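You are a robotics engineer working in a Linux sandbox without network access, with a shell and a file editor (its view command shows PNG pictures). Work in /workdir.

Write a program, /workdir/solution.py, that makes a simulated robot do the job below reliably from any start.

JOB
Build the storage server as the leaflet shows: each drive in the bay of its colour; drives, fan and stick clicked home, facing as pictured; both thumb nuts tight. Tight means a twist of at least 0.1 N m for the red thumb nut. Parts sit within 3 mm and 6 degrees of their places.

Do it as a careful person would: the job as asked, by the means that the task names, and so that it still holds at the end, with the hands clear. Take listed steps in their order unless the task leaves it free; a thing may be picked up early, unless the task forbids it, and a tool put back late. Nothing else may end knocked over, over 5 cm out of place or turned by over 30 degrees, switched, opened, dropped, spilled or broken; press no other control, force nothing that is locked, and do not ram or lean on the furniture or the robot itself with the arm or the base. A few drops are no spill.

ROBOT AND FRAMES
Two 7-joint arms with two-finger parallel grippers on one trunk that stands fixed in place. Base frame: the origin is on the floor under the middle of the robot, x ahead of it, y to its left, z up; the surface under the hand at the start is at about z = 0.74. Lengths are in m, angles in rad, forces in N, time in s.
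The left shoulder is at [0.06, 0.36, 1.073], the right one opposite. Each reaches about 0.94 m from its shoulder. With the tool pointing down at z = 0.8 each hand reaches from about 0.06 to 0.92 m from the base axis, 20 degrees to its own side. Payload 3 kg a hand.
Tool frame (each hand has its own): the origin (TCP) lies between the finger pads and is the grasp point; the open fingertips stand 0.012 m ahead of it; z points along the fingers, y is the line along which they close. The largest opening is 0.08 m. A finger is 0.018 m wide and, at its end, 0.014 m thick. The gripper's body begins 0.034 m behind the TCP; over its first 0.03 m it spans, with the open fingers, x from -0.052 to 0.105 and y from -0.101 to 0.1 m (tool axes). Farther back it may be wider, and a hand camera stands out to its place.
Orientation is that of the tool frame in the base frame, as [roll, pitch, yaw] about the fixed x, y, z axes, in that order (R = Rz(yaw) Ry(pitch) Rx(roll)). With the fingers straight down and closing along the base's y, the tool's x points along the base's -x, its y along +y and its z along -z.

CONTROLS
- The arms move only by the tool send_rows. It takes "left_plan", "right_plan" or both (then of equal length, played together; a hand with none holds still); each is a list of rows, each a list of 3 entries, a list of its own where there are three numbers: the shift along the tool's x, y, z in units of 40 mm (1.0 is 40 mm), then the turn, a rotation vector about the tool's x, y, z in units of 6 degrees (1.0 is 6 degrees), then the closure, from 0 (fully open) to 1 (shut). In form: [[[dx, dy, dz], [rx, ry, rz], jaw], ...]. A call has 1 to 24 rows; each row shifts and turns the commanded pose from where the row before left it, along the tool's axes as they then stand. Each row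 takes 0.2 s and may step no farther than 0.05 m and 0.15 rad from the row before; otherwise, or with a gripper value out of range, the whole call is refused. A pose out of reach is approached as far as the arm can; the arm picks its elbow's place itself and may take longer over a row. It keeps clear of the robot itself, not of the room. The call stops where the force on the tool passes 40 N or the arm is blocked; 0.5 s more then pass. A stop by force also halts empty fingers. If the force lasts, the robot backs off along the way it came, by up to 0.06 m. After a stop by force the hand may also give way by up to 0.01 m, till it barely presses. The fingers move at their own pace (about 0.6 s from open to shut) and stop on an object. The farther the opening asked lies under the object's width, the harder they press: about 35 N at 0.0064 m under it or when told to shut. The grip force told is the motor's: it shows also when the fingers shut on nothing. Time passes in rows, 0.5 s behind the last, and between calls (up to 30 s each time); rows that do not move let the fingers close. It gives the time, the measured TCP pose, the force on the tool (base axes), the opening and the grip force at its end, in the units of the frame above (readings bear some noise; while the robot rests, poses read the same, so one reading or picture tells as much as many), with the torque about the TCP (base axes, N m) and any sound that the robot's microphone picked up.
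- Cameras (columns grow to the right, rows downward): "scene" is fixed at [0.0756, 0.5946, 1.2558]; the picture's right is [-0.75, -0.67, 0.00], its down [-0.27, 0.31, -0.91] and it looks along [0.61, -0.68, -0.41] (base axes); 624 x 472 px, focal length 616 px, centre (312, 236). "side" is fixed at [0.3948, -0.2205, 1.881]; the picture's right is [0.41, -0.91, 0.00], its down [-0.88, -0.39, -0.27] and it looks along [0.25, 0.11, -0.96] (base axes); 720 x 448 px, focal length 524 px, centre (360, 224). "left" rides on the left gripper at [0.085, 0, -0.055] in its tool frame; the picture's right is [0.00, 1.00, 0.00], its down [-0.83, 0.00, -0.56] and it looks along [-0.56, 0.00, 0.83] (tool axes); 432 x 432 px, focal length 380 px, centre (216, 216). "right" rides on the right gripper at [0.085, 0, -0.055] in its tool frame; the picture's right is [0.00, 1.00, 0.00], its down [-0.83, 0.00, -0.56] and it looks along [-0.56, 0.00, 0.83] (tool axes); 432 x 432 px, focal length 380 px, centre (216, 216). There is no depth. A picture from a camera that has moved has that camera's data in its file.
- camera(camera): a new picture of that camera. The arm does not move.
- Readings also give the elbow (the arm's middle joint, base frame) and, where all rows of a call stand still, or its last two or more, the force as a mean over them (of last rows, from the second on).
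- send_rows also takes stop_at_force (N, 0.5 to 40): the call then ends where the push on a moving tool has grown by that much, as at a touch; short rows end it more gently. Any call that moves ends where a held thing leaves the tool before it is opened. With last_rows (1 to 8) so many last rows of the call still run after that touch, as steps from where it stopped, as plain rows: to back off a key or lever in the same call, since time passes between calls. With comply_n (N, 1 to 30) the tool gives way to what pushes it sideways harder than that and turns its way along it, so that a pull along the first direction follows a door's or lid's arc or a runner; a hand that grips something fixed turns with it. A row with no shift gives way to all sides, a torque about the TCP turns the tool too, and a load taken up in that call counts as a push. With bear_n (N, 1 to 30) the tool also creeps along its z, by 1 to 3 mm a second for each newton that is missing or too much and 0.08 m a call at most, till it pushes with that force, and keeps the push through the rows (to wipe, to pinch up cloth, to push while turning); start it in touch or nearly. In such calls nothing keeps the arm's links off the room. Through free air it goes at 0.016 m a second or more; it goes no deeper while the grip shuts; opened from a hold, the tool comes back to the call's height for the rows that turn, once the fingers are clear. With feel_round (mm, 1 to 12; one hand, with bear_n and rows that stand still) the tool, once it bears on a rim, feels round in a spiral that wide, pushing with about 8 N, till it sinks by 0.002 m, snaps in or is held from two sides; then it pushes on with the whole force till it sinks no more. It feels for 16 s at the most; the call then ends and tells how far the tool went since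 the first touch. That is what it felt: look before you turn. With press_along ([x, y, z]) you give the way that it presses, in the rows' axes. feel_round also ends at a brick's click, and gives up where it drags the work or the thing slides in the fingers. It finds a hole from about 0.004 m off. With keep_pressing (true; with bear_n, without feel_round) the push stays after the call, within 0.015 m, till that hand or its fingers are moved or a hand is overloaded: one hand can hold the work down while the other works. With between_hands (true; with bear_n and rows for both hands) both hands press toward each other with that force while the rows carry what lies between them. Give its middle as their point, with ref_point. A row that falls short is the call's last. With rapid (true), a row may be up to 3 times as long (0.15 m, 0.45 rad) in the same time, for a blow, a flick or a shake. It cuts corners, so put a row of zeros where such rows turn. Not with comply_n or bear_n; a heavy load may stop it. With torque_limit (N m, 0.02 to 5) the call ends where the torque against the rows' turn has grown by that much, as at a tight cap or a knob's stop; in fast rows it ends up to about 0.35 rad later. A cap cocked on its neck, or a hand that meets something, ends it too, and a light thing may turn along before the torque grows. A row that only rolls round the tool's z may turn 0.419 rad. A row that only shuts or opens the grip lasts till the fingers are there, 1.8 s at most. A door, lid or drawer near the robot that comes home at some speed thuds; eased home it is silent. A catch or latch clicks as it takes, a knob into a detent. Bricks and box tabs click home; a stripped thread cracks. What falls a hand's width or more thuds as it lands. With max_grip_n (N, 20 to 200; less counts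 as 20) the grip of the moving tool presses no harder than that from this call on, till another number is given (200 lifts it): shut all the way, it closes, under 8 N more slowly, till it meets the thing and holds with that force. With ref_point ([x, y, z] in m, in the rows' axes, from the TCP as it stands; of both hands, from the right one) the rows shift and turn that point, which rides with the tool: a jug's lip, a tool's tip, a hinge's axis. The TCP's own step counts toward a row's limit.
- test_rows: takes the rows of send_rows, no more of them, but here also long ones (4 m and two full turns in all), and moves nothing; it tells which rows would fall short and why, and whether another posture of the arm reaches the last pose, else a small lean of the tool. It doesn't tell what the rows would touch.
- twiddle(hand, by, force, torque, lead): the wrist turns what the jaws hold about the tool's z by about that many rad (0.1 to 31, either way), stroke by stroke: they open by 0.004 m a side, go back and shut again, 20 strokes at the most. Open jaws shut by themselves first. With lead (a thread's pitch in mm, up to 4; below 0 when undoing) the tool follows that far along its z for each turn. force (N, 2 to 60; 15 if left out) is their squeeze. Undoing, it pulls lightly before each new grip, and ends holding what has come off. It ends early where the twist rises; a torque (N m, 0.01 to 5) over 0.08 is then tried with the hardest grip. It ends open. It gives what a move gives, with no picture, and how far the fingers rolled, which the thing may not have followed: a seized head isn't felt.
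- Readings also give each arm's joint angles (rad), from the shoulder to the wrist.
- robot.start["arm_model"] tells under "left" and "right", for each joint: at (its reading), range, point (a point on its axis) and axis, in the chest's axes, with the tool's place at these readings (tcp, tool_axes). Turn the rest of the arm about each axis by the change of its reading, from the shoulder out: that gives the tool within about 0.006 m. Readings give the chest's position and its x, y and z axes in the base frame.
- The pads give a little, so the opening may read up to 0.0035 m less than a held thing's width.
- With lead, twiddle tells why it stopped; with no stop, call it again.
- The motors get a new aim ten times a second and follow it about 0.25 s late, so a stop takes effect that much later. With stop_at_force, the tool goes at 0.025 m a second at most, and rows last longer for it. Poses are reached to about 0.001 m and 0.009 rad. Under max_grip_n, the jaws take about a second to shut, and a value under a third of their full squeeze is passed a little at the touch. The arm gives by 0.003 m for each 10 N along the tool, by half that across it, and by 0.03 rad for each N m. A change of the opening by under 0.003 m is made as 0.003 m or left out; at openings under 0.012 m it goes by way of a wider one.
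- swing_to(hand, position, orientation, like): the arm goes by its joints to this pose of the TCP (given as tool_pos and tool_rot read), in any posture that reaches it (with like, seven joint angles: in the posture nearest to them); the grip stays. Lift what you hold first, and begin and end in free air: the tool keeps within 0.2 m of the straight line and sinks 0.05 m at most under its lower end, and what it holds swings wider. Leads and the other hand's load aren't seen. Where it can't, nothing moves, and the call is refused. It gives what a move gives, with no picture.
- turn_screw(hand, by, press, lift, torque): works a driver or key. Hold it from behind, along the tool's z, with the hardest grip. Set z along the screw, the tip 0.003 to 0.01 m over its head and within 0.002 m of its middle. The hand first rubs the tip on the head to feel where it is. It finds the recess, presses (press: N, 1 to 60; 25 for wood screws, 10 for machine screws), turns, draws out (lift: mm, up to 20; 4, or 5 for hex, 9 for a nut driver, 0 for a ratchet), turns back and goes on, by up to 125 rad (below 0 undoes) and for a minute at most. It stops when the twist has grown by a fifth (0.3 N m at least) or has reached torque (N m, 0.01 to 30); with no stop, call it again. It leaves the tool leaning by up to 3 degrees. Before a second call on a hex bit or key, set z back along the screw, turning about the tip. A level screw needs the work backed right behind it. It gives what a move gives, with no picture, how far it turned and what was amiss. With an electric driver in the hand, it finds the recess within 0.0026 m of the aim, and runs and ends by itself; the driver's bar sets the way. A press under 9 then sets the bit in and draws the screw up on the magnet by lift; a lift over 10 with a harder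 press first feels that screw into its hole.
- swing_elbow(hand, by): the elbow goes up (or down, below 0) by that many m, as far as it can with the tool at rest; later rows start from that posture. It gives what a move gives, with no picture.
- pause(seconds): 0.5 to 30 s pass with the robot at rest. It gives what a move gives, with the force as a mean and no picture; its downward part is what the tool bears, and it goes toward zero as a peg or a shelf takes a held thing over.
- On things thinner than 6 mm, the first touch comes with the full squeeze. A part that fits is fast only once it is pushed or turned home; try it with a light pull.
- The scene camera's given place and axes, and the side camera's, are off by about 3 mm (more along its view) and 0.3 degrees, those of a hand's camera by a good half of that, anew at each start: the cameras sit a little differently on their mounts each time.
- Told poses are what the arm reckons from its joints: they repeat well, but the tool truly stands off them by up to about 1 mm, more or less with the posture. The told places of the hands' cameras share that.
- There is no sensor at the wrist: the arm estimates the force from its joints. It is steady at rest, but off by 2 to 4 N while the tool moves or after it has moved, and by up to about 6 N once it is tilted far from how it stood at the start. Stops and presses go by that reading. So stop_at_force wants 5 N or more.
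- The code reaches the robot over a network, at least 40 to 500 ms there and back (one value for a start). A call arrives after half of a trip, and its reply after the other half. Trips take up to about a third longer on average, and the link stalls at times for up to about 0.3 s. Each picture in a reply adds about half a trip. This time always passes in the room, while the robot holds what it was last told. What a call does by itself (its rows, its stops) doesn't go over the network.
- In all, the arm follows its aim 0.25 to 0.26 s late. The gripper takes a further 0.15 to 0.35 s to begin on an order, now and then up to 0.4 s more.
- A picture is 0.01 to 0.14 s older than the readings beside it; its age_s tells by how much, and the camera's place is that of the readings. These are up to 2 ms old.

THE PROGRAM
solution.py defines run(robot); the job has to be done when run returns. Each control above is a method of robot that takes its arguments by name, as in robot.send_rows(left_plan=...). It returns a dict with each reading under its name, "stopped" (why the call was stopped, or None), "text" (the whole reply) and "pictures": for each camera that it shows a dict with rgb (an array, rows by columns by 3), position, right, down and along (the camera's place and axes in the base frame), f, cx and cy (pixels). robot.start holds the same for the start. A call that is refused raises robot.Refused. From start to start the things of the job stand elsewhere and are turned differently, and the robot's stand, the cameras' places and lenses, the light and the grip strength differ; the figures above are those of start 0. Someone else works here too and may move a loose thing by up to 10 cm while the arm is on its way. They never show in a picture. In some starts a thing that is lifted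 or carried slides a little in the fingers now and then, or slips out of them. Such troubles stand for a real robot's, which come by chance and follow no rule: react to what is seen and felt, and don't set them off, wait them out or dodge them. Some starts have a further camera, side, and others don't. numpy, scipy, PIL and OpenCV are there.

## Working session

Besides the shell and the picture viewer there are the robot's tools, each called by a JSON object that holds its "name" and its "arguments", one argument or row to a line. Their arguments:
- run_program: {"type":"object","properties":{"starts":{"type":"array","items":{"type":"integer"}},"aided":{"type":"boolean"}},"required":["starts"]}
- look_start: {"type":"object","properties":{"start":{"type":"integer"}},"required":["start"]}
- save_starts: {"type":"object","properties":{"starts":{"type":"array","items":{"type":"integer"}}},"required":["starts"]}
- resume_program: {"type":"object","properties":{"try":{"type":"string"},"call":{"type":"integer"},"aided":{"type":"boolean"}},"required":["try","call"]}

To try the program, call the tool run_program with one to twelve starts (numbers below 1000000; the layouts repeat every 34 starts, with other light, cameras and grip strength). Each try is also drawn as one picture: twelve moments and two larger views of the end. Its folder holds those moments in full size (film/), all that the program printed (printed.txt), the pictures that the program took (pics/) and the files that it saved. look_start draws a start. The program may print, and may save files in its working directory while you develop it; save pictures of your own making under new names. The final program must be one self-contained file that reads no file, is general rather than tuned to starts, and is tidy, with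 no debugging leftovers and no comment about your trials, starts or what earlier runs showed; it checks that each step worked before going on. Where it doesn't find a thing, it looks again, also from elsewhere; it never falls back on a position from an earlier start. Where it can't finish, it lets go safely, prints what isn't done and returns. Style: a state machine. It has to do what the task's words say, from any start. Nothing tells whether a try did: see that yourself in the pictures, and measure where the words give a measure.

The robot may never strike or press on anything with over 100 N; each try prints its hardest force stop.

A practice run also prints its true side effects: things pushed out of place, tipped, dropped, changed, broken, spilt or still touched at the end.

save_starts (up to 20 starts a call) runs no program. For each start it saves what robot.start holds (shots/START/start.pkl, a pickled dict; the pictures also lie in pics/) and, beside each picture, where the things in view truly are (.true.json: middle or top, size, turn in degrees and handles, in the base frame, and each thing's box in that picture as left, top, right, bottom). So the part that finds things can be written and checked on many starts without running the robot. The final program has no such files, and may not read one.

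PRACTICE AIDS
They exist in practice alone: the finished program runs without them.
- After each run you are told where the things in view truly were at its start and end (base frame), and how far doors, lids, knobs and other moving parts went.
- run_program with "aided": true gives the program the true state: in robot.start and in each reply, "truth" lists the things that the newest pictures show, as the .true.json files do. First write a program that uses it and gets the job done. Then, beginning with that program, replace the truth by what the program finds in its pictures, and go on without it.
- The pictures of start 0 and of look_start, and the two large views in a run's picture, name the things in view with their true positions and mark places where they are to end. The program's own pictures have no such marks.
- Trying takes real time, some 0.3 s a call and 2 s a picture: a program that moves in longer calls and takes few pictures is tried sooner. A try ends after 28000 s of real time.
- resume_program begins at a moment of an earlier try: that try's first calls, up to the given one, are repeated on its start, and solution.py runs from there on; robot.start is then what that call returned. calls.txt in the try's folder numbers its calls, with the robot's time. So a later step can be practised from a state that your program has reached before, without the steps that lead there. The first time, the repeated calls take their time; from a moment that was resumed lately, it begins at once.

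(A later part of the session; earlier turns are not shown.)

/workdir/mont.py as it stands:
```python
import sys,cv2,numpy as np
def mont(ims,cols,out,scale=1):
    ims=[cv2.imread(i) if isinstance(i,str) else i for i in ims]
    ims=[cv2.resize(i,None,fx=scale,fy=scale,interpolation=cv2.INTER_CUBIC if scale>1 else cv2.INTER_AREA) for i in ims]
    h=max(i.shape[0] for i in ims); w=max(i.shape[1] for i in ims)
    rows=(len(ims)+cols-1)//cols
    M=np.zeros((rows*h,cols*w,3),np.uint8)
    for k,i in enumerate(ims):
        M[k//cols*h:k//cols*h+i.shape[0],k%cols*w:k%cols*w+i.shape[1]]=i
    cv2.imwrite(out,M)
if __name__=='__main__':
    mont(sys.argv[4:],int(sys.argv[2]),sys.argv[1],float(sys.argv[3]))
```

View /workdir/tmp/a.png

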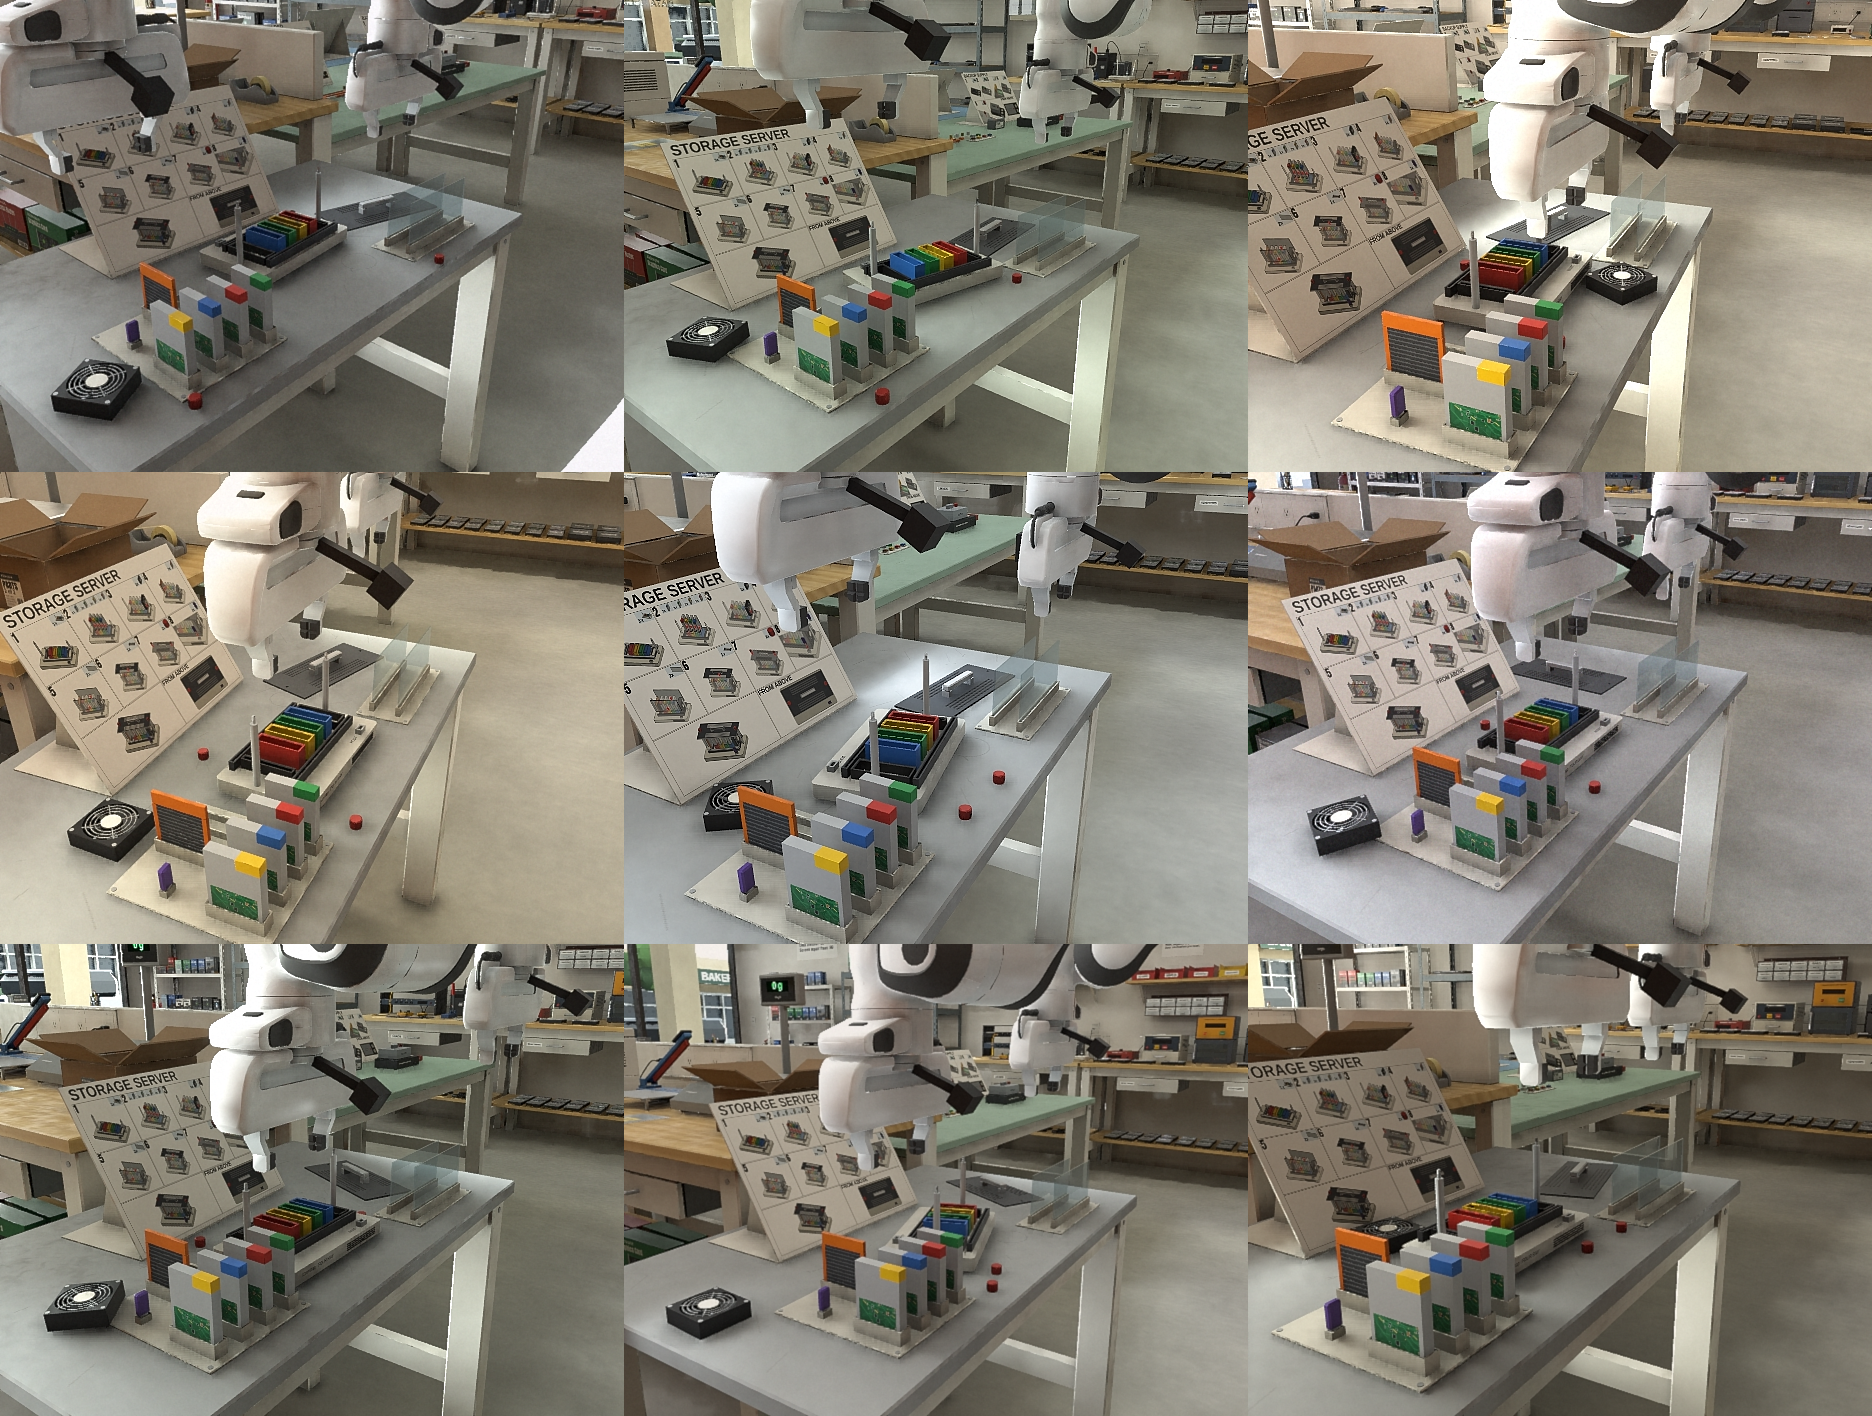

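```bash
cd /workdir; cat > lay.py <<'E'
import json,glob,pickle,os
import numpy as np
def things(s):
    T={}
    for f in sorted(glob.glob(f'shots/{s}/pics/*.true.json')):
        for t in json.load(open(f))['things']:
            T[(t['name'],tuple(t['centre']))]=t
    return list(T.values())
if __name__=='__main__':
  for s in range(34):
    T=things(s)
    g=lambda n:[t for t in T if t['name']==n]
    o=np.array(g('blue taped drive')[0]['centre'])[:2]-[0.61,0.208]
    f=lambda n:' '.join(f"({t['centre'][0]:.3f},{t['centre'][1]:.3f},{t['yaw']:.0f}"+(f",t{t['tilt']}" if n=='server fan' else '')+")" for t in g(n))
    print(s,o.round(3),'ch',f('server chassis'),'fan',f('server fan'),'lid',f('server lid'),'nut',f('red thumb nut'),'leaf',f('leaflet'), [ (t['name'][0]+str(int(t['yaw']))) for t in sorted([t for t in T if 'drive' in t['name']],key=lambda t:t['centre'][1])])
E
python3 lay.py
```

```text
0 [ 0.05 -0.05] ch (0.834,-0.164,95) fan (0.704,0.298,-61,t90) lid (0.815,-0.464,74) nut (0.596,0.226,-63) (0.576,-0.333,96) leaf  ['g-90', 'r-90', 'b-90', 'y-90']
1 [ 0.05 -0.05] ch (0.779,-0.148,77) fan (0.870,0.235,20,t87) lid (0.828,-0.446,-83) nut (0.642,-0.254,55) (0.578,0.175,-21) leaf  ['g-90', 'r-90', 'b-90', 'y-90']
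2 [0.   0.05] ch (0.726,-0.040,-89) fan (0.580,-0.110,-117,t90) lid (0.794,-0.335,-105) nut (0.608,0.088,121) (0.848,-0.085,101) leaf  ['g-90', 'r-90', 'b-90', 'y-90']
3 [0. 0.] ch (0.683,-0.069,-92) fan (0.843,0.198,-90,t90) lid (0.786,-0.403,-108) nut (0.836,-0.014,153) (0.548,0.043,9) leaf  ['g-90', 'r-90', 'b-90', 'y-90']
4 [ 0.  -0.1] ch (0.719,-0.184,101) fan (0.840,0.027,35,t90) lid (0.756,-0.487,83) nut (0.563,-0.103,97) (0.557,-0.208,96) leaf  ['g-90', 'r-90', 'b-90', 'y-90']
5 [ 0.05 -0.05] ch (0.754,-0.110,-90) fan (0.860,0.242,27,t92) lid (0.914,-0.437,178) nut (0.620,-0.025,-156) (0.897,-0.120,-46) leaf  ['g-90', 'r-90', 'b-90', 'y-90']
6 [0.  0.1] ch (0.684,0.045,-90) fan (0.788,0.384,37,t95) lid (0.805,-0.320,-25) nut (0.668,-0.121,130) (0.828,0.136,-39) leaf  ['g-90', 'r-90', 'b-90', 'y-90']
7 [0. 0.] ch (0.729,-0.085,110) fan (0.841,0.346,177,t90) lid (0.825,-0.466,-27) nut (0.556,0.047,-138) (0.582,-0.015,72) leaf  ['g-90', 'r-90', 'b-90', 'y-90']
8 [0.  0.1] ch (0.714,0.038,-90) fan (0.871,0.115,146,t90) lid (0.799,-0.352,105) nut (0.595,-0.010,-95) (0.590,-0.114,-36) leaf  ['g-90', 'r-90', 'b-90', 'y-90']
9 [0.05 0.  ] ch (0.723,-0.067,-85) fan (0.844,0.324,48,t87) lid (0.837,-0.424,-101) nut (0.593,0.005,-170) (0.573,-0.397,11) leaf  ['g-90', 'r-90', 'b-90', 'y-90']
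10 [0.   0.05] ch (0.750,-0.020,-86) fan (0.886,0.351,80,t90) lid (0.777,-0.313,-87) nut (0.530,0.214,121) (0.623,-0.029,-173) leaf  ['g-90', 'r-90', 'b-90', 'y-90']
11 [0.   0.05] ch (0.733,-0.015,-90) fan (0.803,0.354,42,t87) lid (0.842,-0.426,-179) nut (0.575,0.111,55) (0.569,-0.114,-176) leaf (0.959,0.020,-91) ['g-90', 'r-90', 'b-90', 'y-90']
12 [0.   0.05] ch (0.717,-0.003,20) fan (0.581,0.381,90,t92) lid (0.758,-0.386,86) nut (0.545,-0.264,103) (0.846,0.209,89) leaf  ['g-90', 'r-90', 'b-90', 'y-90']
13 [0. 0.] ch (0.759,-0.088,-100) fan (0.634,0.341,143,t90) lid (0.871,-0.400,0) nut (0.827,0.100,107) (0.581,-0.138,-171) leaf  ['g-90', 'r-90', 'b-90', 'y-90']
14 [0.   0.05] ch (0.728,-0.041,-85) fan (0.827,0.153,-10,t90) lid (0.789,-0.357,74) nut (0.565,-0.147,-124) (0.530,-0.316,80) leaf  ['g-90', 'r-90', 'b-90', 'y-90']
15 [ 0.   -0.05] ch (0.737,-0.162,-174) fan (0.577,-0.016,173,t90) lid (0.790,-0.422,-103) nut (0.683,-0.008,12) (0.670,-0.370,-161) leaf  ['g-90', 'r-90', 'b-90', 'y-90']
16 [0.05 0.  ] ch (0.790,-0.085,59) fan (0.775,0.130,-90,t0) lid (0.796,-0.449,84) nut (0.877,0.122,161) (0.598,-0.416,121) leaf  ['g-90', 'r-90', 'b-90', 'y-90']
17 [ 0.05 -0.1 ] ch (0.753,-0.174,171) fan (0.668,0.239,90,t88) lid (0.823,-0.546,99) nut (0.882,-0.329,-138) (0.578,-0.145,46) leaf  ['g-90', 'r-90', 'b-90', 'y-90']
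18 [ 0.05 -0.05] ch (0.798,-0.131,-81) fan (0.622,-0.126,-50,t90) lid (0.900,-0.481,142) nut (0.619,-0.004,-24) (0.641,-0.053,25) leaf  ['g-90', 'r-90', 'b-90', 'y-90']
19 [0. 0.] ch (0.734,-0.096,-103) fan (0.807,0.223,0,t87) lid (0.774,-0.392,96) nut (0.598,-0.184,-20) (0.548,-0.203,-115) leaf  ['g-90', 'r-90', 'b-90', 'y-90']
20 [ 0.   -0.05] ch (0.670,-0.123,-103) fan (0.610,0.263,90,t90) lid (0.906,-0.515,18) nut (0.796,0.129,99) (0.534,-0.252,-178) leaf  ['g-90', 'r-90', 'b-90', 'y-90']
21 [0.05 0.  ] ch (0.755,-0.063,-100) fan (0.888,0.224,-128,t90) lid (0.822,-0.377,-85) nut (0.604,-0.067,53) (0.892,-0.118,-8) leaf  ['g-90', 'r-90', 'b-90', 'y-90']
22 [0.05 0.  ] ch (0.768,-0.080,-90) fan (0.626,0.038,77,t90) lid (0.821,-0.437,-71) nut (0.895,-0.216,-131) (0.625,-0.150,166) leaf  ['g-90', 'r-90', 'b-90', 'y-90']
23 [ 0.05 -0.05] ch (0.805,-0.115,-78) fan (0.623,0.271,91,t93) lid (0.927,-0.489,39) nut (0.618,-0.014,-152) (0.656,-0.229,2) leaf  ['g-90', 'r-90', 'b-90', 'y-90']
24 [0.   0.05] ch (0.725,-0.037,-97) fan (0.800,0.288,0,t93) lid (0.867,-0.388,-17) nut (0.822,0.149,25) (0.546,-0.408,57) leaf (0.974,-0.036,-95) ['g-90', 'r-90', 'b-90', 'y-90']
25 [0.05 0.  ] ch (0.827,-0.084,-85) fan (0.648,-0.060,-135,t90) lid (0.861,-0.382,-98) nut (0.655,0.023,-16) (0.647,-0.200,-100) leaf  ['g-90', 'r-90', 'b-90', 'y-90']
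26 [0.   0.05] ch (0.702,-0.036,-93) fan (0.686,0.384,90,t91) lid (0.800,-0.345,87) nut (0.853,0.108,-140) (0.843,0.065,117) leaf (1.005,-0.067,-87) ['g-90', 'r-90', 'b-90', 'y-90']
27 [0. 0.] ch (0.718,-0.080,-90) fan (0.565,0.014,-130,t90) lid (0.764,-0.413,-87) nut (0.573,-0.138,-111) (0.840,-0.137,97) leaf (0.990,-0.169,-84) ['g-90', 'r-90', 'b-90', 'y-90']
28 [0.  0.1] ch (0.629,0.017,89) fan (0.812,0.078,-91,t90) lid (0.826,-0.362,-50) nut (0.541,0.178,136) (0.785,-0.033,-99) leaf  ['g-90', 'r-90', 'b-90', 'y-90']
29 [0. 0.] ch (0.694,-0.037,-21) fan (0.829,0.142,0,t88) lid (0.865,-0.447,-12) nut (0.562,-0.209,121) (0.525,-0.287,-178) leaf  ['g-90', 'r-90', 'b-90', 'y-90']
30 [ 0.05 -0.05] ch (0.817,-0.143,-94) fan (0.573,0.248,-180,t85) lid (0.876,-0.498,64) nut (0.663,-0.137,78) (0.609,-0.182,57) leaf  ['g-90', 'r-90', 'b-90', 'y-90']
31 [ 0.05 -0.05] ch (0.732,-0.128,-83) fan (0.657,0.262,90,t93) lid (0.940,-0.491,-4) nut (0.597,-0.215,59) (0.875,-0.182,-102) leaf  ['g-90', 'r-90', 'b-90', 'y-90']
32 [ 0.05 -0.05] ch (0.751,-0.122,-98) fan (0.641,0.308,173,t90) lid (0.847,-0.482,-90) nut (0.781,-0.300,63) (0.603,-0.224,149) leaf  ['g-90', 'r-90', 'b-90', 'y-90']
33 [ 0.   -0.05] ch (0.760,-0.137,-76) fan (0.810,0.246,5,t93) lid (0.767,-0.461,-85) nut (0.588,-0.232,-69) (0.577,-0.116,57) leaf (0.989,-0.208,-89) ['g-90', 'r-90', 'b-90', 'y-90']
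```

{"name": "look_start", "arguments": {
  "start": 11
}}

```text
t: 0.0
left_tool_pos: [0.5945, 0.3227, 1.0295]
left_tool_rot: [3.141, 0.0, 3.141]
left_force: [0.0, 0.0, 0.0]
left_moment: [0.0, 0.0, 0.0]
left_finger_gap: 0.08
left_finger_force: 0.0
left_joint angles: [0.075, 0.01, -0.005, 2.168, 0.0, 0.963, 0.07]
left_elbow: [0.145, 0.3539, 1.3879]
right_tool_pos: [0.6492, -0.2267, 1.0233]
right_tool_rot: [3.141, -0.002, -3.14]
right_force: [0.0, 0.0, 0.0]
right_moment: [0.0, 0.0, 0.0]
right_finger_gap: 0.08
right_finger_force: 0.0
right_joint angles: [0.145, 0.213, 0.082, 1.918, -0.021, 1.012, 0.236]
right_elbow: [0.2049, -0.3321, 1.3641]
chest position: [-0.0, -0.0001, 1.0729]
chest axes: [[1.0, 0.0004, 0.0], [-0.0004, 1.0, 0.0], [0.0, 0.0, 1.0]]
pictures: runs/003_start11/pics/000_scene.png, runs/003_start11/pics/000_right.png, runs/003_start11/pics/000_left.png, runs/003_start11/pics/000_side.png
```

```bash
cd /workdir; python3 mont.py tmp/a.png 3 1 shots/{12,15,16,17,29,20,28,30,24}/pics/000_scene.png;  python3 mont.py tmp/b.png 3 0.9 shots/{12,15,16,17,29,20,28,30,24}/pics/000_side.png; python3 -c "
from lay import *
for t in things(16): print(t)
for s in range(34):
    T=things(s)
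    o=np.array([t for t in T if t['name']=='blue taped drive'][0]['centre'])
    print(s,[(t['name'][:6],(np.array(t['centre'])-o).round(3).tolist(),t['yaw'],t['tilt']) for t in T if t['name'] in('dust filter','purple boot stick','clear side panel')])
"
```

```text
{'name': 'server chassis', 'centre': [0.79, -0.085, 0.812], 'size': [0.258, 0.158, 0.144], 'yaw': 59.0, 'tilt': 0, 'foot_top_z': [0.74, 0.884], 'box': [282, 133, 442, 270]}
{'name': 'dust filter', 'centre': [0.775, 0.195, 0.792], 'size': [0.006, 0.08, 0.096], 'yaw': -90.0, 'tilt': 0, 'foot_top_z': [0.744, 0.84], 'box': [198, 171, 215, 227]}
{'name': 'clear side panel', 'centre': [0.636, -0.37, 0.795], 'size': [0.2, 0.003, 0.102], 'yaw': -90.0, 'tilt': 1, 'foot_top_z': [0.744, 0.846], 'box': [528, 266, 592, 280]}
{'name': 'clear side panel', 'centre': [0.684, -0.37, 0.795], 'size': [0.2, 0.003, 0.102], 'yaw': -90.0, 'tilt': 1, 'foot_top_z': [0.744, 0.846], 'box': [516, 240, 587, 254]}
{'name': 'server lid', 'centre': [0.796, -0.449, 0.754], 'size': [0.258, 0.116, 0.028], 'yaw': 84.0, 'tilt': 0, 'foot_top_z': [0.74, 0.768], 'box': [483, 164, 621, 235]}
{'name': 'red taped drive', 'centre': [0.66, 0.161, 0.794], 'size': [0.015, 0.07, 0.1], 'yaw': -90.0, 'tilt': 0, 'foot_top_z': [0.744, 0.844], 'box': [210, 235, 232, 286]}
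{'name': 'yellow taped drive', 'centre': [0.66, 0.255, 0.794], 'size': [0.015, 0.07, 0.1], 'yaw': -90.0, 'tilt': 0, 'foot_top_z': [0.744, 0.844], 'box': [154, 235, 180, 286]}
{'name': 'green taped drive', 'centre': [0.66, 0.114, 0.794], 'size': [0.015, 0.07, 0.1], 'yaw': -90.0, 'tilt': 0, 'foot_top_z': [0.744, 0.844], 'box': [238, 235, 257, 286]}
{'name': 'blue taped drive', 'centre': [0.66, 0.208, 0.794], 'size': [0.015, 0.07, 0.1], 'yaw': -90.0, 'tilt': 0, 'foot_top_z': [0.744, 0.844], 'box': [182, 235, 206, 286]}
{'name': 'server fan', 'centre': [0.775, 0.13, 0.784], 'size': [0.025, 0.08, 0.08], 'yaw': -90.0, 'tilt': 0, 'foot_top_z': [0.744, 0.824], 'box': [232, 174, 255, 229]}
{'name': 'red thumb nut', 'centre': [0.877, 0.122, 0.747], 'size': [0.018, 0.018, 0.015], 'yaw': 161.0, 'tilt': 0, 'foot_top_z': [0.74, 0.755], 'box': [250, 154, 260, 165]}
{'name': 'red thumb nut', 'centre': [0.598, -0.416, 0.747], 'size': [0.018, 0.018, 0.015], 'yaw': 121.0, 'tilt': 0, 'foot_top_z': [0.74, 0.755], 'box': [542, 296, 551, 306]}
{'name': 'purple boot stick', 'centre': [0.76, 0.255, 0.765], 'size': [0.018, 0.009, 0.042], 'yaw': -90.0, 'tilt': 0, 'foot_top_z': [0.744, 0.786], 'box': [171, 208, 185, 218]}
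0 [('dust f', [0.115, -0.013, -0.002], -90.0, 0), ('clear ', [-0.024, -0.578, 0.001], -90.0, 1), ('clear ', [0.024, -0.578, 0.001], -90.0, 1), ('purple', [0.1, 0.047, -0.029], -90.0, 0)]
1 [('dust f', [0.115, -0.013, -0.002], -90.0, 0), ('clear ', [-0.024, -0.578, 0.001], -90.0, 1), ('clear ', [0.024, -0.578, 0.001], -90.0, 1), ('purple', [0.1, 0.047, -0.029], -90.0, 0)]
2 [('dust f', [0.115, -0.013, -0.002], -90.0, 0), ('clear ', [-0.024, -0.578, 0.001], -90.0, 1), ('clear ', [0.024, -0.578, 0.001], -90.0, 1), ('purple', [0.1, 0.047, -0.029], -90.0, 0)]
3 [('dust f', [0.115, -0.013, -0.002], -90.0, 0), ('clear ', [-0.024, -0.578, 0.001], -90.0, 1), ('clear ', [0.024, -0.578, 0.001], -90.0, 1), ('purple', [0.1, 0.047, -0.029], -90.0, 0)]
4 [('dust f', [0.115, -0.013, -0.002], -90.0, 0), ('clear ', [-0.024, -0.578, 0.001], -90.0, 1), ('clear ', [0.024, -0.578, 0.001], -90.0, 1), ('purple', [0.1, 0.047, -0.029], -90.0, 0)]
5 [('dust f', [0.115, -0.013, -0.002], -90.0, 0), ('clear ', [-0.024, -0.578, 0.001], -90.0, 1), ('clear ', [0.024, -0.578, 0.001], -90.0, 1), ('purple', [0.1, 0.047, -0.029], -90.0, 0)]
6 [('dust f', [0.115, -0.013, -0.002], -90.0, 0), ('clear ', [-0.024, -0.578, 0.001], -90.0, 1), ('clear ', [0.024, -0.578, 0.001], -90.0, 1), ('purple', [0.1, 0.047, -0.029], -90.0, 0)]
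7 [('dust f', [0.115, -0.013, -0.002], -90.0, 0), ('clear ', [-0.024, -0.578, 0.001], -90.0, 1), ('clear ', [0.024, -0.578, 0.001], -90.0, 1), ('purple', [0.1, 0.047, -0.029], -90.0, 0)]
8 [('dust f', [0.115, -0.013, -0.002], -90.0, 0), ('clear ', [-0.024, -0.578, 0.001], -90.0, 1), ('clear ', [0.024, -0.578, 0.001], -90.0, 1), ('purple', [0.1, 0.047, -0.029], -90.0, 0)]
9 [('dust f', [0.115, -0.013, -0.002], -90.0, 0), ('clear ', [-0.024, -0.578, 0.001], -90.0, 1), ('clear ', [0.024, -0.578, 0.001], -90.0, 1), ('purple', [0.1, 0.047, -0.029], -90.0, 0)]
10 [('dust f', [0.115, -0.013, -0.002], -90.0, 0), ('clear ', [-0.024, -0.578, 0.001], -90.0, 1), ('clear ', [0.024, -0.578, 0.001], -90.0, 1), ('purple', [0.1, 0.047, -0.029], -90.0, 0)]
11 [('dust f', [0.115, -0.013, -0.002], -90.0, 0), ('clear ', [-0.024, -0.578, 0.001], -90.0, 1), ('clear ', [0.024, -0.578, 0.001], -90.0, 1), ('purple', [0.1, 0.047, -0.029], -90.0, 0)]
12 [('dust f', [0.115, -0.013, -0.002], -90.0, 0), ('clear ', [-0.024, -0.578, 0.001], -90.0, 1), ('clear ', [0.024, -0.578, 0.001], -90.0, 1), ('purple', [0.1, 0.047, -0.029], -90.0, 0)]
13 [('dust f', [0.115, -0.013, -0.002], -90.0, 0), ('clear ', [-0.024, -0.578, 0.001], -90.0, 1), ('clear ', [0.024, -0.578, 0.001], -90.0, 1), ('purple', [0.1, 0.047, -0.029], -90.0, 0)]
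14 [('dust f', [0.115, -0.013, -0.002], -90.0, 0), ('clear ', [-0.024, -0.578, 0.001], -90.0, 1), ('clear ', [0.024, -0.578, 0.001], -90.0, 1), ('purple', [0.1, 0.047, -0.029], -90.0, 0)]
15 [('dust f', [0.115, -0.013, -0.002], -90.0, 0), ('clear ', [-0.024, -0.578, 0.001], -90.0, 1), ('clear ', [0.024, -0.578, 0.001], -90.0, 1), ('purple', [0.1, 0.047, -0.029], -90.0, 0)]
16 [('dust f', [0.115, -0.013, -0.002], -90.0, 0), ('clear ', [-0.024, -0.578, 0.001], -90.0, 1), ('clear ', [0.024, -0.578, 0.001], -90.0, 1), ('purple', [0.1, 0.047, -0.029], -90.0, 0)]
17 [('dust f', [0.115, -0.013, -0.002], -90.0, 0), ('clear ', [-0.024, -0.578, 0.001], -90.0, 1), ('clear ', [0.024, -0.578, 0.001], -90.0, 1), ('purple', [0.1, 0.047, -0.029], -90.0, 0)]
18 [('dust f', [0.115, -0.013, -0.002], -90.0, 0), ('clear ', [-0.024, -0.578, 0.001], -90.0, 1), ('clear ', [0.024, -0.578, 0.001], -90.0, 1), ('purple', [0.1, 0.047, -0.029], -90.0, 0)]
19 [('dust f', [0.115, -0.013, -0.002], -90.0, 0), ('clear ', [-0.024, -0.578, 0.001], -90.0, 1), ('clear ', [0.024, -0.578, 0.001], -90.0, 1), ('purple', [0.1, 0.047, -0.029], -90.0, 0)]
20 [('dust f', [0.115, -0.013, -0.002], -90.0, 0), ('clear ', [-0.024, -0.578, 0.001], -90.0, 1), ('clear ', [0.024, -0.578, 0.001], -90.0, 1), ('purple', [0.1, 0.047, -0.029], -90.0, 0)]
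21 [('dust f', [0.115, -0.013, -0.002], -90.0, 0), ('clear ', [-0.024, -0.578, 0.001], -90.0, 1), ('clear ', [0.024, -0.578, 0.001], -90.0, 1), ('purple', [0.1, 0.047, -0.029], -90.0, 0)]
22 [('dust f', [0.115, -0.013, -0.002], -90.0, 0), ('clear ', [-0.024, -0.578, 0.001], -90.0, 1), ('clear ', [0.024, -0.578, 0.001], -90.0, 1), ('purple', [0.1, 0.047, -0.029], -90.0, 0)]
23 [('dust f', [0.115, -0.013, -0.002], -90.0, 0), ('clear ', [-0.024, -0.578, 0.001], -90.0, 1), ('clear ', [0.024, -0.578, 0.001], -90.0, 1), ('purple', [0.1, 0.047, -0.029], -90.0, 0)]
24 [('dust f', [0.115, -0.013, -0.002], -90.0, 0), ('clear ', [-0.024, -0.578, 0.001], -90.0, 1), ('clear ', [0.024, -0.578, 0.001], -90.0, 1), ('purple', [0.1, 0.047, -0.029], -90.0, 0)]
25 [('dust f', [0.115, -0.013, -0.002], -90.0, 0), ('clear ', [-0.024, -0.578, 0.001], -90.0, 1), ('clear ', [0.024, -0.578, 0.001], -90.0, 1), ('purple', [0.1, 0.047, -0.029], -90.0, 0)]
26 [('dust f', [0.115, -0.013, -0.002], -90.0, 0), ('clear ', [-0.024, -0.578, 0.001], -90.0, 1), ('clear ', [0.024, -0.578, 0.001], -90.0, 1), ('purple', [0.1, 0.047, -0.029], -90.0, 0)]
27 [('dust f', [0.115, -0.013, -0.002], -90.0, 0), ('clear ', [-0.024, -0.578, 0.001], -90.0, 1), ('clear ', [0.024, -0.578, 0.001], -90.0, 1), ('purple', [0.1, 0.047, -0.029], -90.0, 0)]
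28 [('dust f', [0.115, -0.013, -0.002], -90.0, 0), ('clear ', [-0.024, -0.578, 0.001], -90.0, 1), ('clear ', [0.024, -0.578, 0.001], -90.0, 1), ('purple', [0.1, 0.047, -0.029], -90.0, 0)]
29 [('dust f', [0.115, -0.013, -0.002], -90.0, 0), ('clear ', [-0.024, -0.578, 0.001], -90.0, 1), ('clear ', [0.024, -0.578, 0.001], -90.0, 1), ('purple', [0.1, 0.047, -0.029], -90.0, 0)]
30 [('dust f', [0.115, -0.013, -0.002], -90.0, 0), ('clear ', [-0.024, -0.578, 0.001], -90.0, 1), ('clear ', [0.024, -0.578, 0.001], -90.0, 1), ('purple', [0.1, 0.047, -0.029], -90.0, 0)]
31 [('dust f', [0.115, -0.013, -0.002], -90.0, 0), ('clear ', [-0.024, -0.578, 0.001], -90.0, 1), ('clear ', [0.024, -0.578, 0.001], -90.0, 1), ('purple', [0.1, 0.047, -0.029], -90.0, 0)]
32 [('dust f', [0.115, -0.013, -0.002], -90.0, 0), ('clear ', [-0.024, -0.578, 0.001], -90.0, 1), ('clear ', [0.024, -0.578, 0.001], -90.0, 1), ('purple', [0.1, 0.047, -0.029], -90.0, 0)]
33 [('dust f', [0.115, -0.013, -0.002], -90.0, 0), ('clear ', [-0.024, -0.578, 0.001], -90.0, 1), ('clear ', [0.024, -0.578, 0.001], -90.0, 1), ('purple', [0.1, 0.047, -0.029], -90.0, 0)]
```

View /workdir/tmp/a.png

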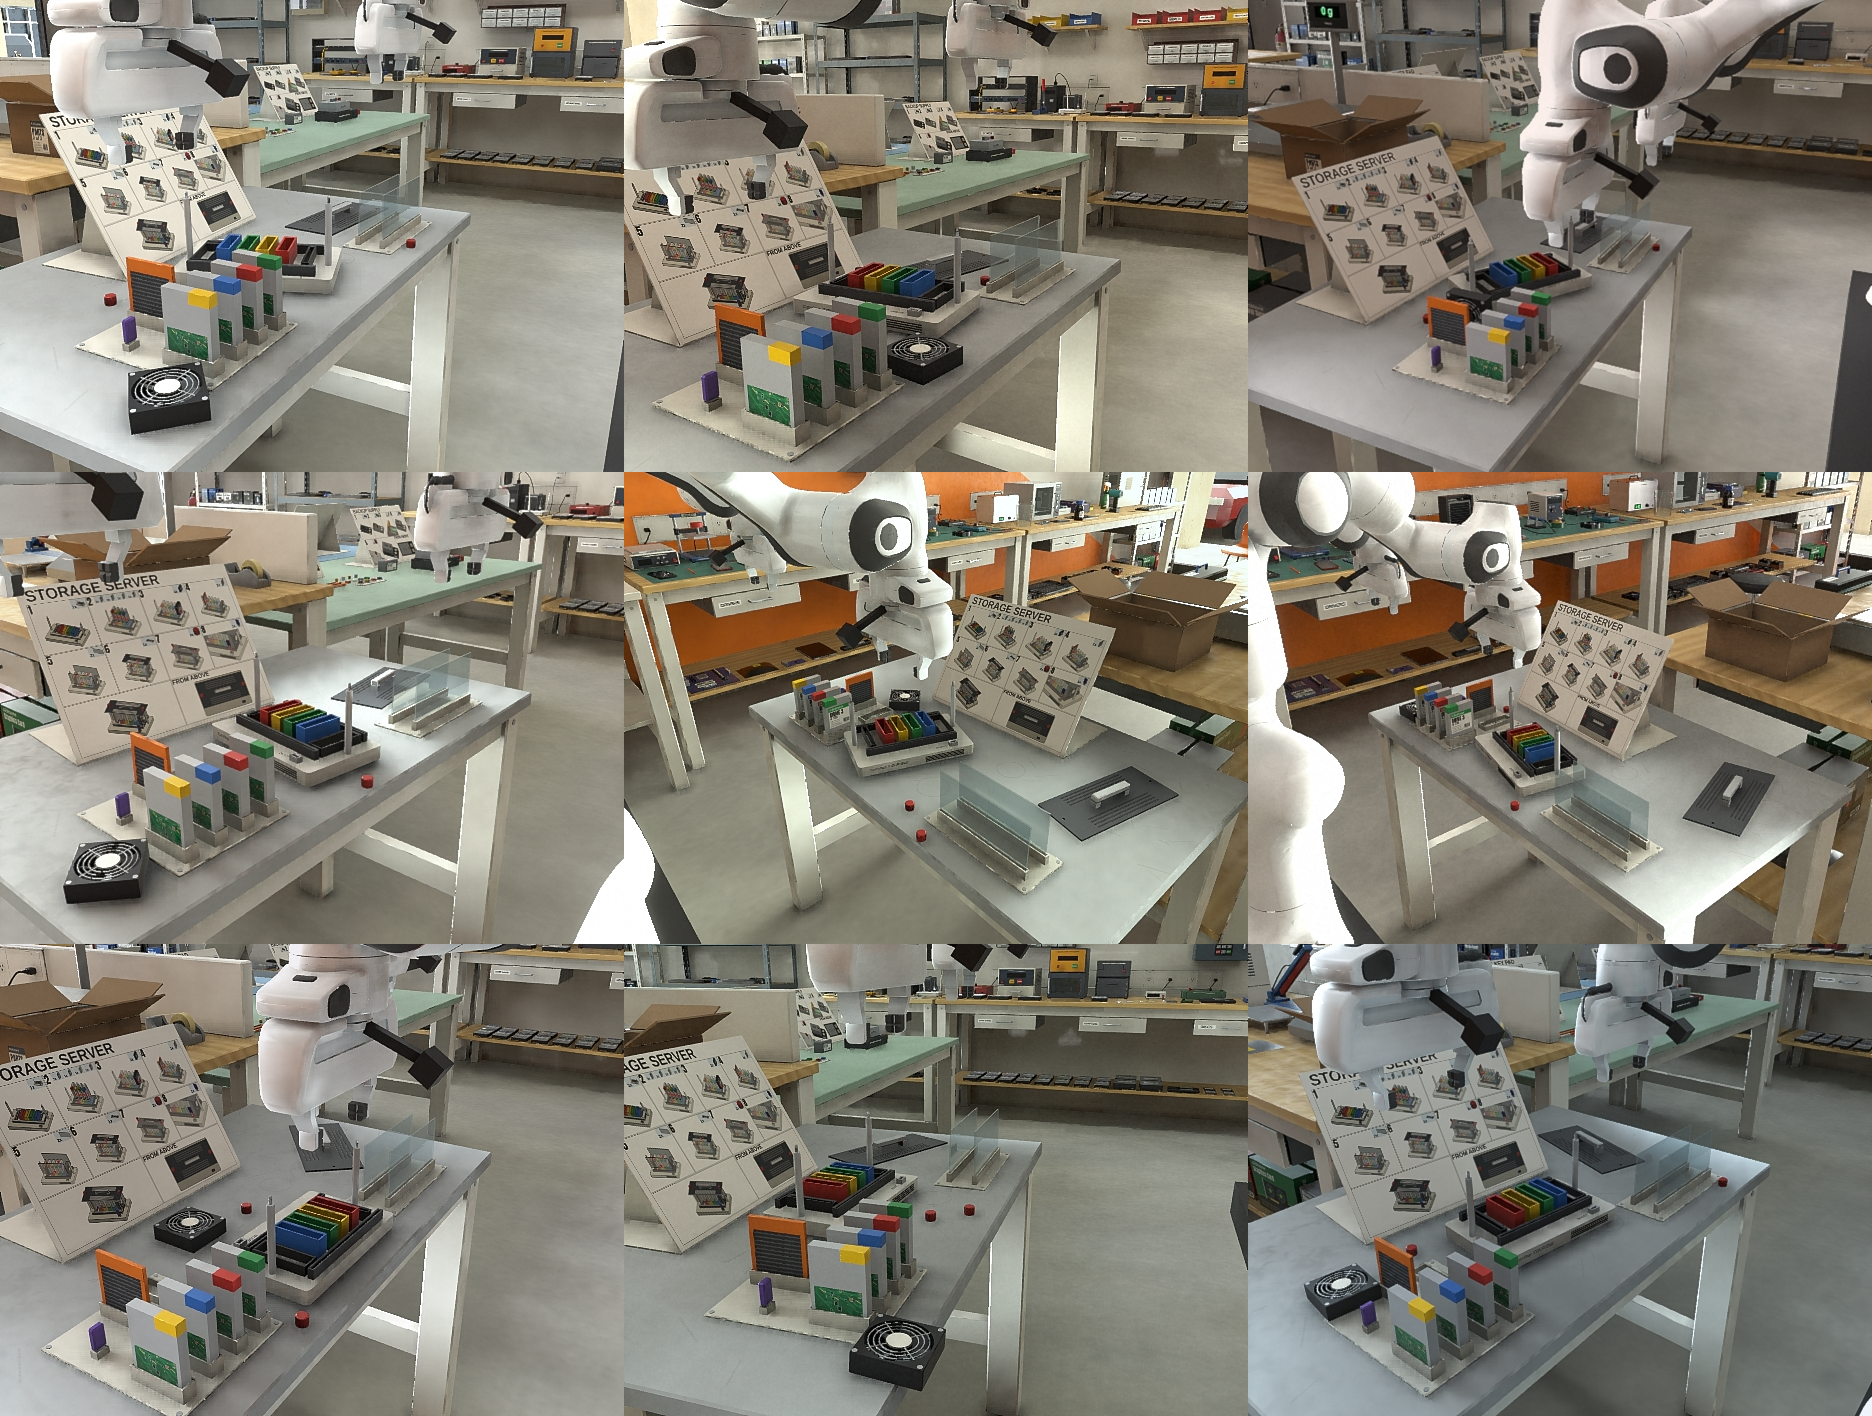

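View /workdir/tmp/b.png

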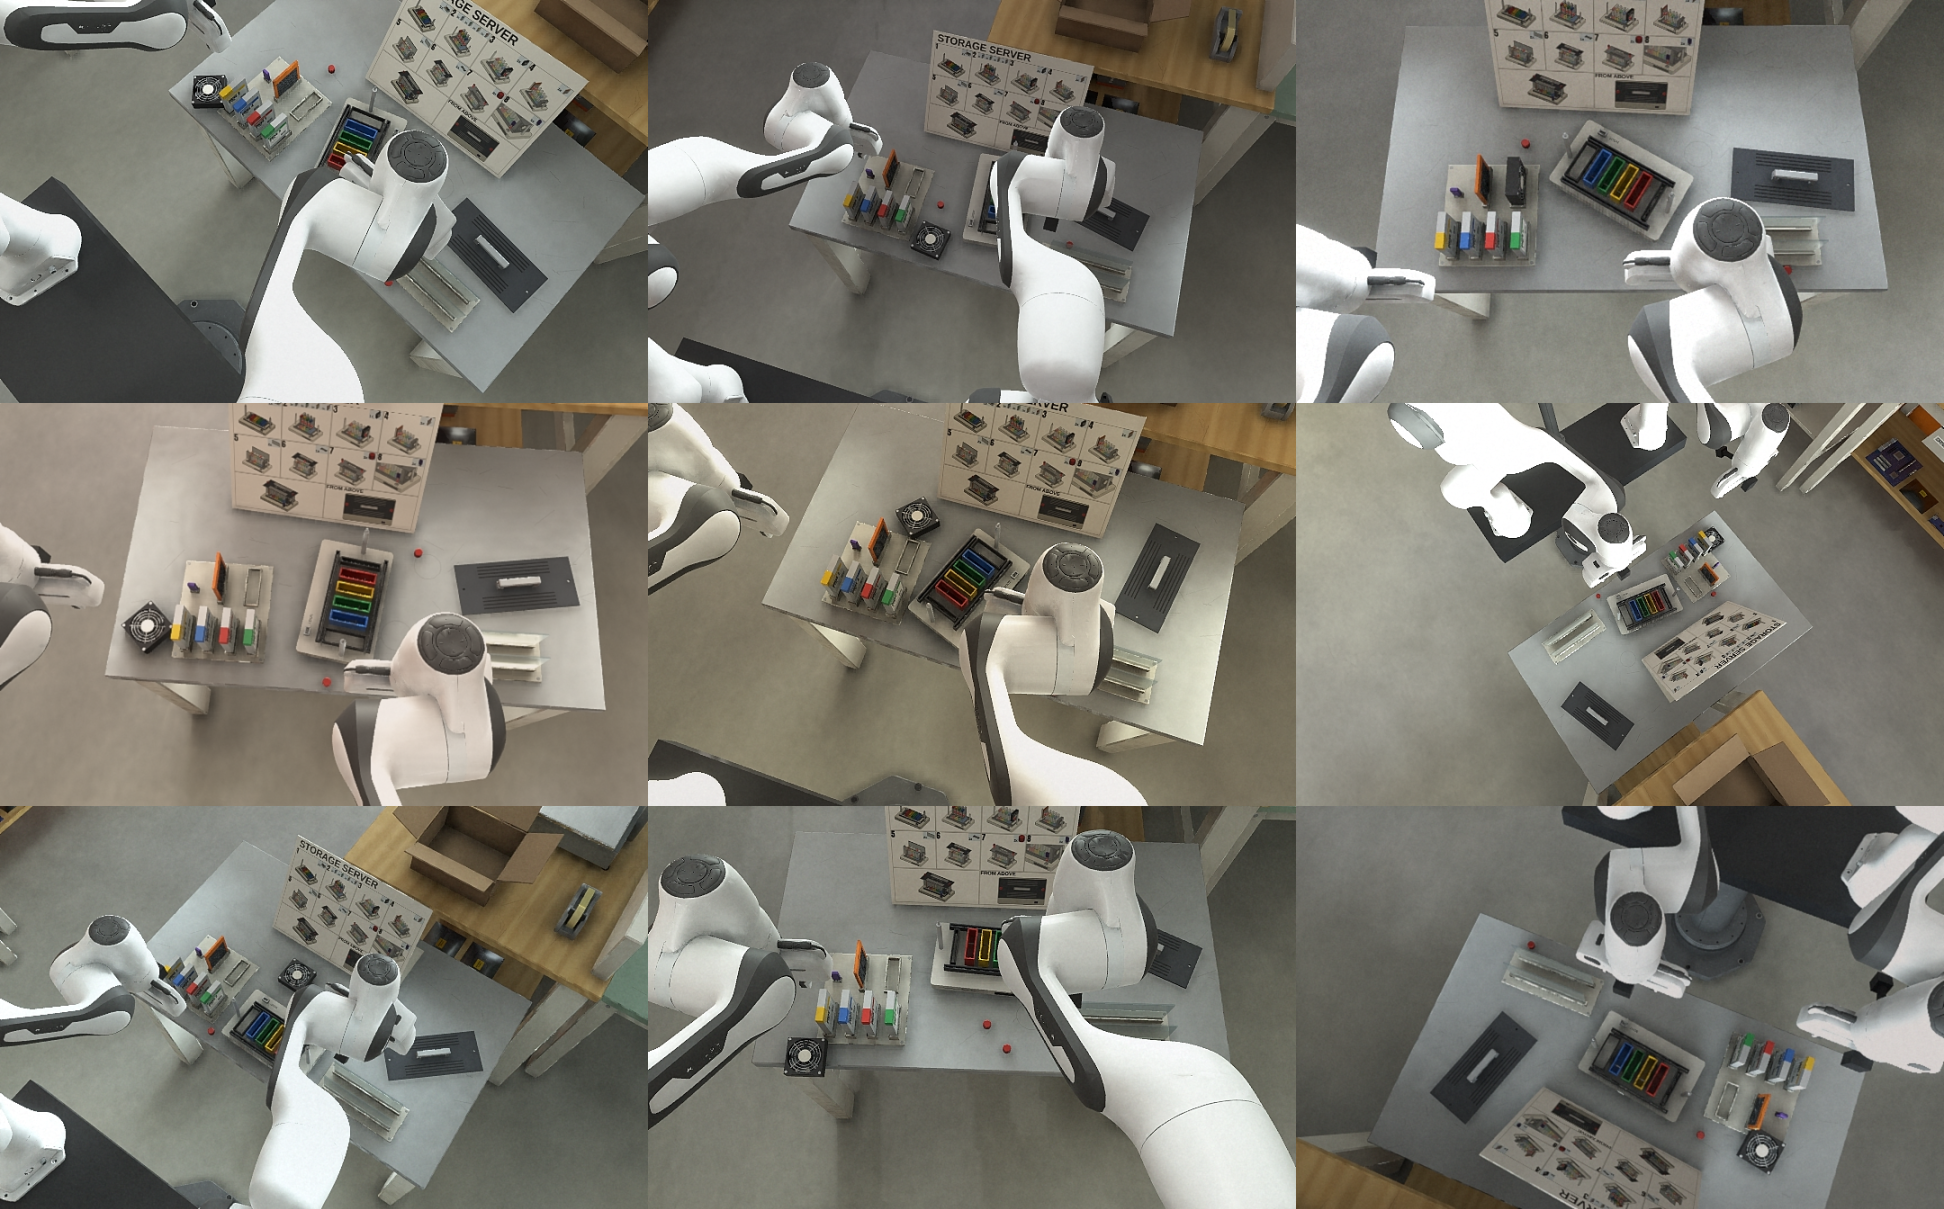

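```bash
cd /workdir; cat > base.py <<'E'
import numpy as np, cv2, pickle
from scipy.spatial.transform import Rotation as Rot
def Rrpy(r): return Rot.from_euler('xyz',r).as_matrix()
def Rz(a): return Rot.from_euler('z',a).as_matrix()
def Ry(a): return Rot.from_euler('y',a).as_matrix()
def Rx(a): return Rot.from_euler('x',a).as_matrix()
DOWN=np.diag([-1.,1,-1])
CAMP=np.array([0.085,0,-0.055])
CAMR=np.array([[0,1,0],[-0.8267,0,-0.5627],[-0.5627,0,0.8267]]).T
class H:
    def __init__(s,robot):
        s.r=robot; s.last=robot.start; s.jaw={'left':0.,'right':0.}; s.n=0
    def pose(s,h): return np.array(s.last[h+'_tool_pos']),Rrpy(s.last[h+'_tool_rot'])
    def rows(s,p0,R0,p1,R1,jaw,step=0.04,turn=0.13):
        rv=Rot.from_matrix(R0.T@R1).as_rotvec()
        n=int(max(1,np.ceil(np.linalg.norm(p1-p0)/step),np.ceil(np.linalg.norm(rv)/turn)))
        out=[];R=R0
        for i in range(n):
            out.append([(R.T@(p1-p0)/n/0.04).tolist(),(rv/n/np.radians(6)).tolist(),jaw])
            R=R@Rot.from_rotvec(rv/n).as_matrix()
        return out
    def go(s,h,p,R=None,jaw=None,step=0.04,**kw):
        p0,R0=s.pose(h)
        if R is None: R=R0
        if jaw is not None: s.jaw[h]=jaw
        rows=s.rows(p0,R0,np.array(p,float),R,s.jaw[h],step)
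        for i in range(0,len(rows),24):
            s.last=s.r.send_rows(**{h+'_plan':rows[i:i+24]},**kw)
            if s.last['stopped']: print('stopped',s.last['stopped']); break
        p1,R1=s.pose(h)
        print(h,'go',np.round(p,4),'err',((p1-p)*1000).round(1),np.degrees(Rot.from_matrix(R1@R.T).as_rotvec()).round(2),'F',s.last[h+'_force'],'t',s.last['t'])
        return s.last
    def cam(s,h,c,name=None):
        r=s.r.camera(camera=c); 
        p=r['pictures'][c]
        if name: pickle.dump(p,open(name+'.pkl','wb'))
        return p
    def look(s,h,target,along,dist,roll=0):
        along=np.array(along,float); along/=np.linalg.norm(along)
        right=np.cross([0,0,1.],along) if abs(along[2])<0.999 else np.array([0,1.,0])
        right/=np.linalg.norm(right)
        down=np.cross(along,right)
        C=np.array([right,down,along]).T@Rz(roll)
        R=C@CAMR.T
        p=np.array(target)-along*dist-R@CAMP
        return p,R
E
cat > ex1.py <<'E'
def run(robot):
    h=H(robot)
    r=h.go('right',[0.55,-0.4,1.05],DOWN)
    print(r['text']); print(r.keys(), r['pictures'].keys())
    al=np.array([0.82,0,-0.57])
    up=np.array([0.57,0,0.82])
    c=np.array([0.95,0.02,0.873])
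    p,R=h.look('left',c,al,0.42)
    h.go('left',p,R); h.cam('left','left','all')
    for j,v in enumerate((0.085,0.0)):
        ys=(0.155,0.052,-0.052,-0.155)
        for i,y in enumerate(ys if j==0 else ys[::-1]):
            p,R=h.look('left',c+up*v+[0,y,0],al,0.17)
            h.go('left',p,R); h.cam('left','left',f'l{j}{i}')
    for i,y in enumerate((0.1,-0.1)):
        p,R=h.look('left',c+up*-0.09+[0,y,0],[0.6,0,-0.8],0.22)
        h.go('left',p,R); h.cam('left','left',f'l2{i}')
E
cat base.py ex1.py > solution.py
```

```text
(no output)
```

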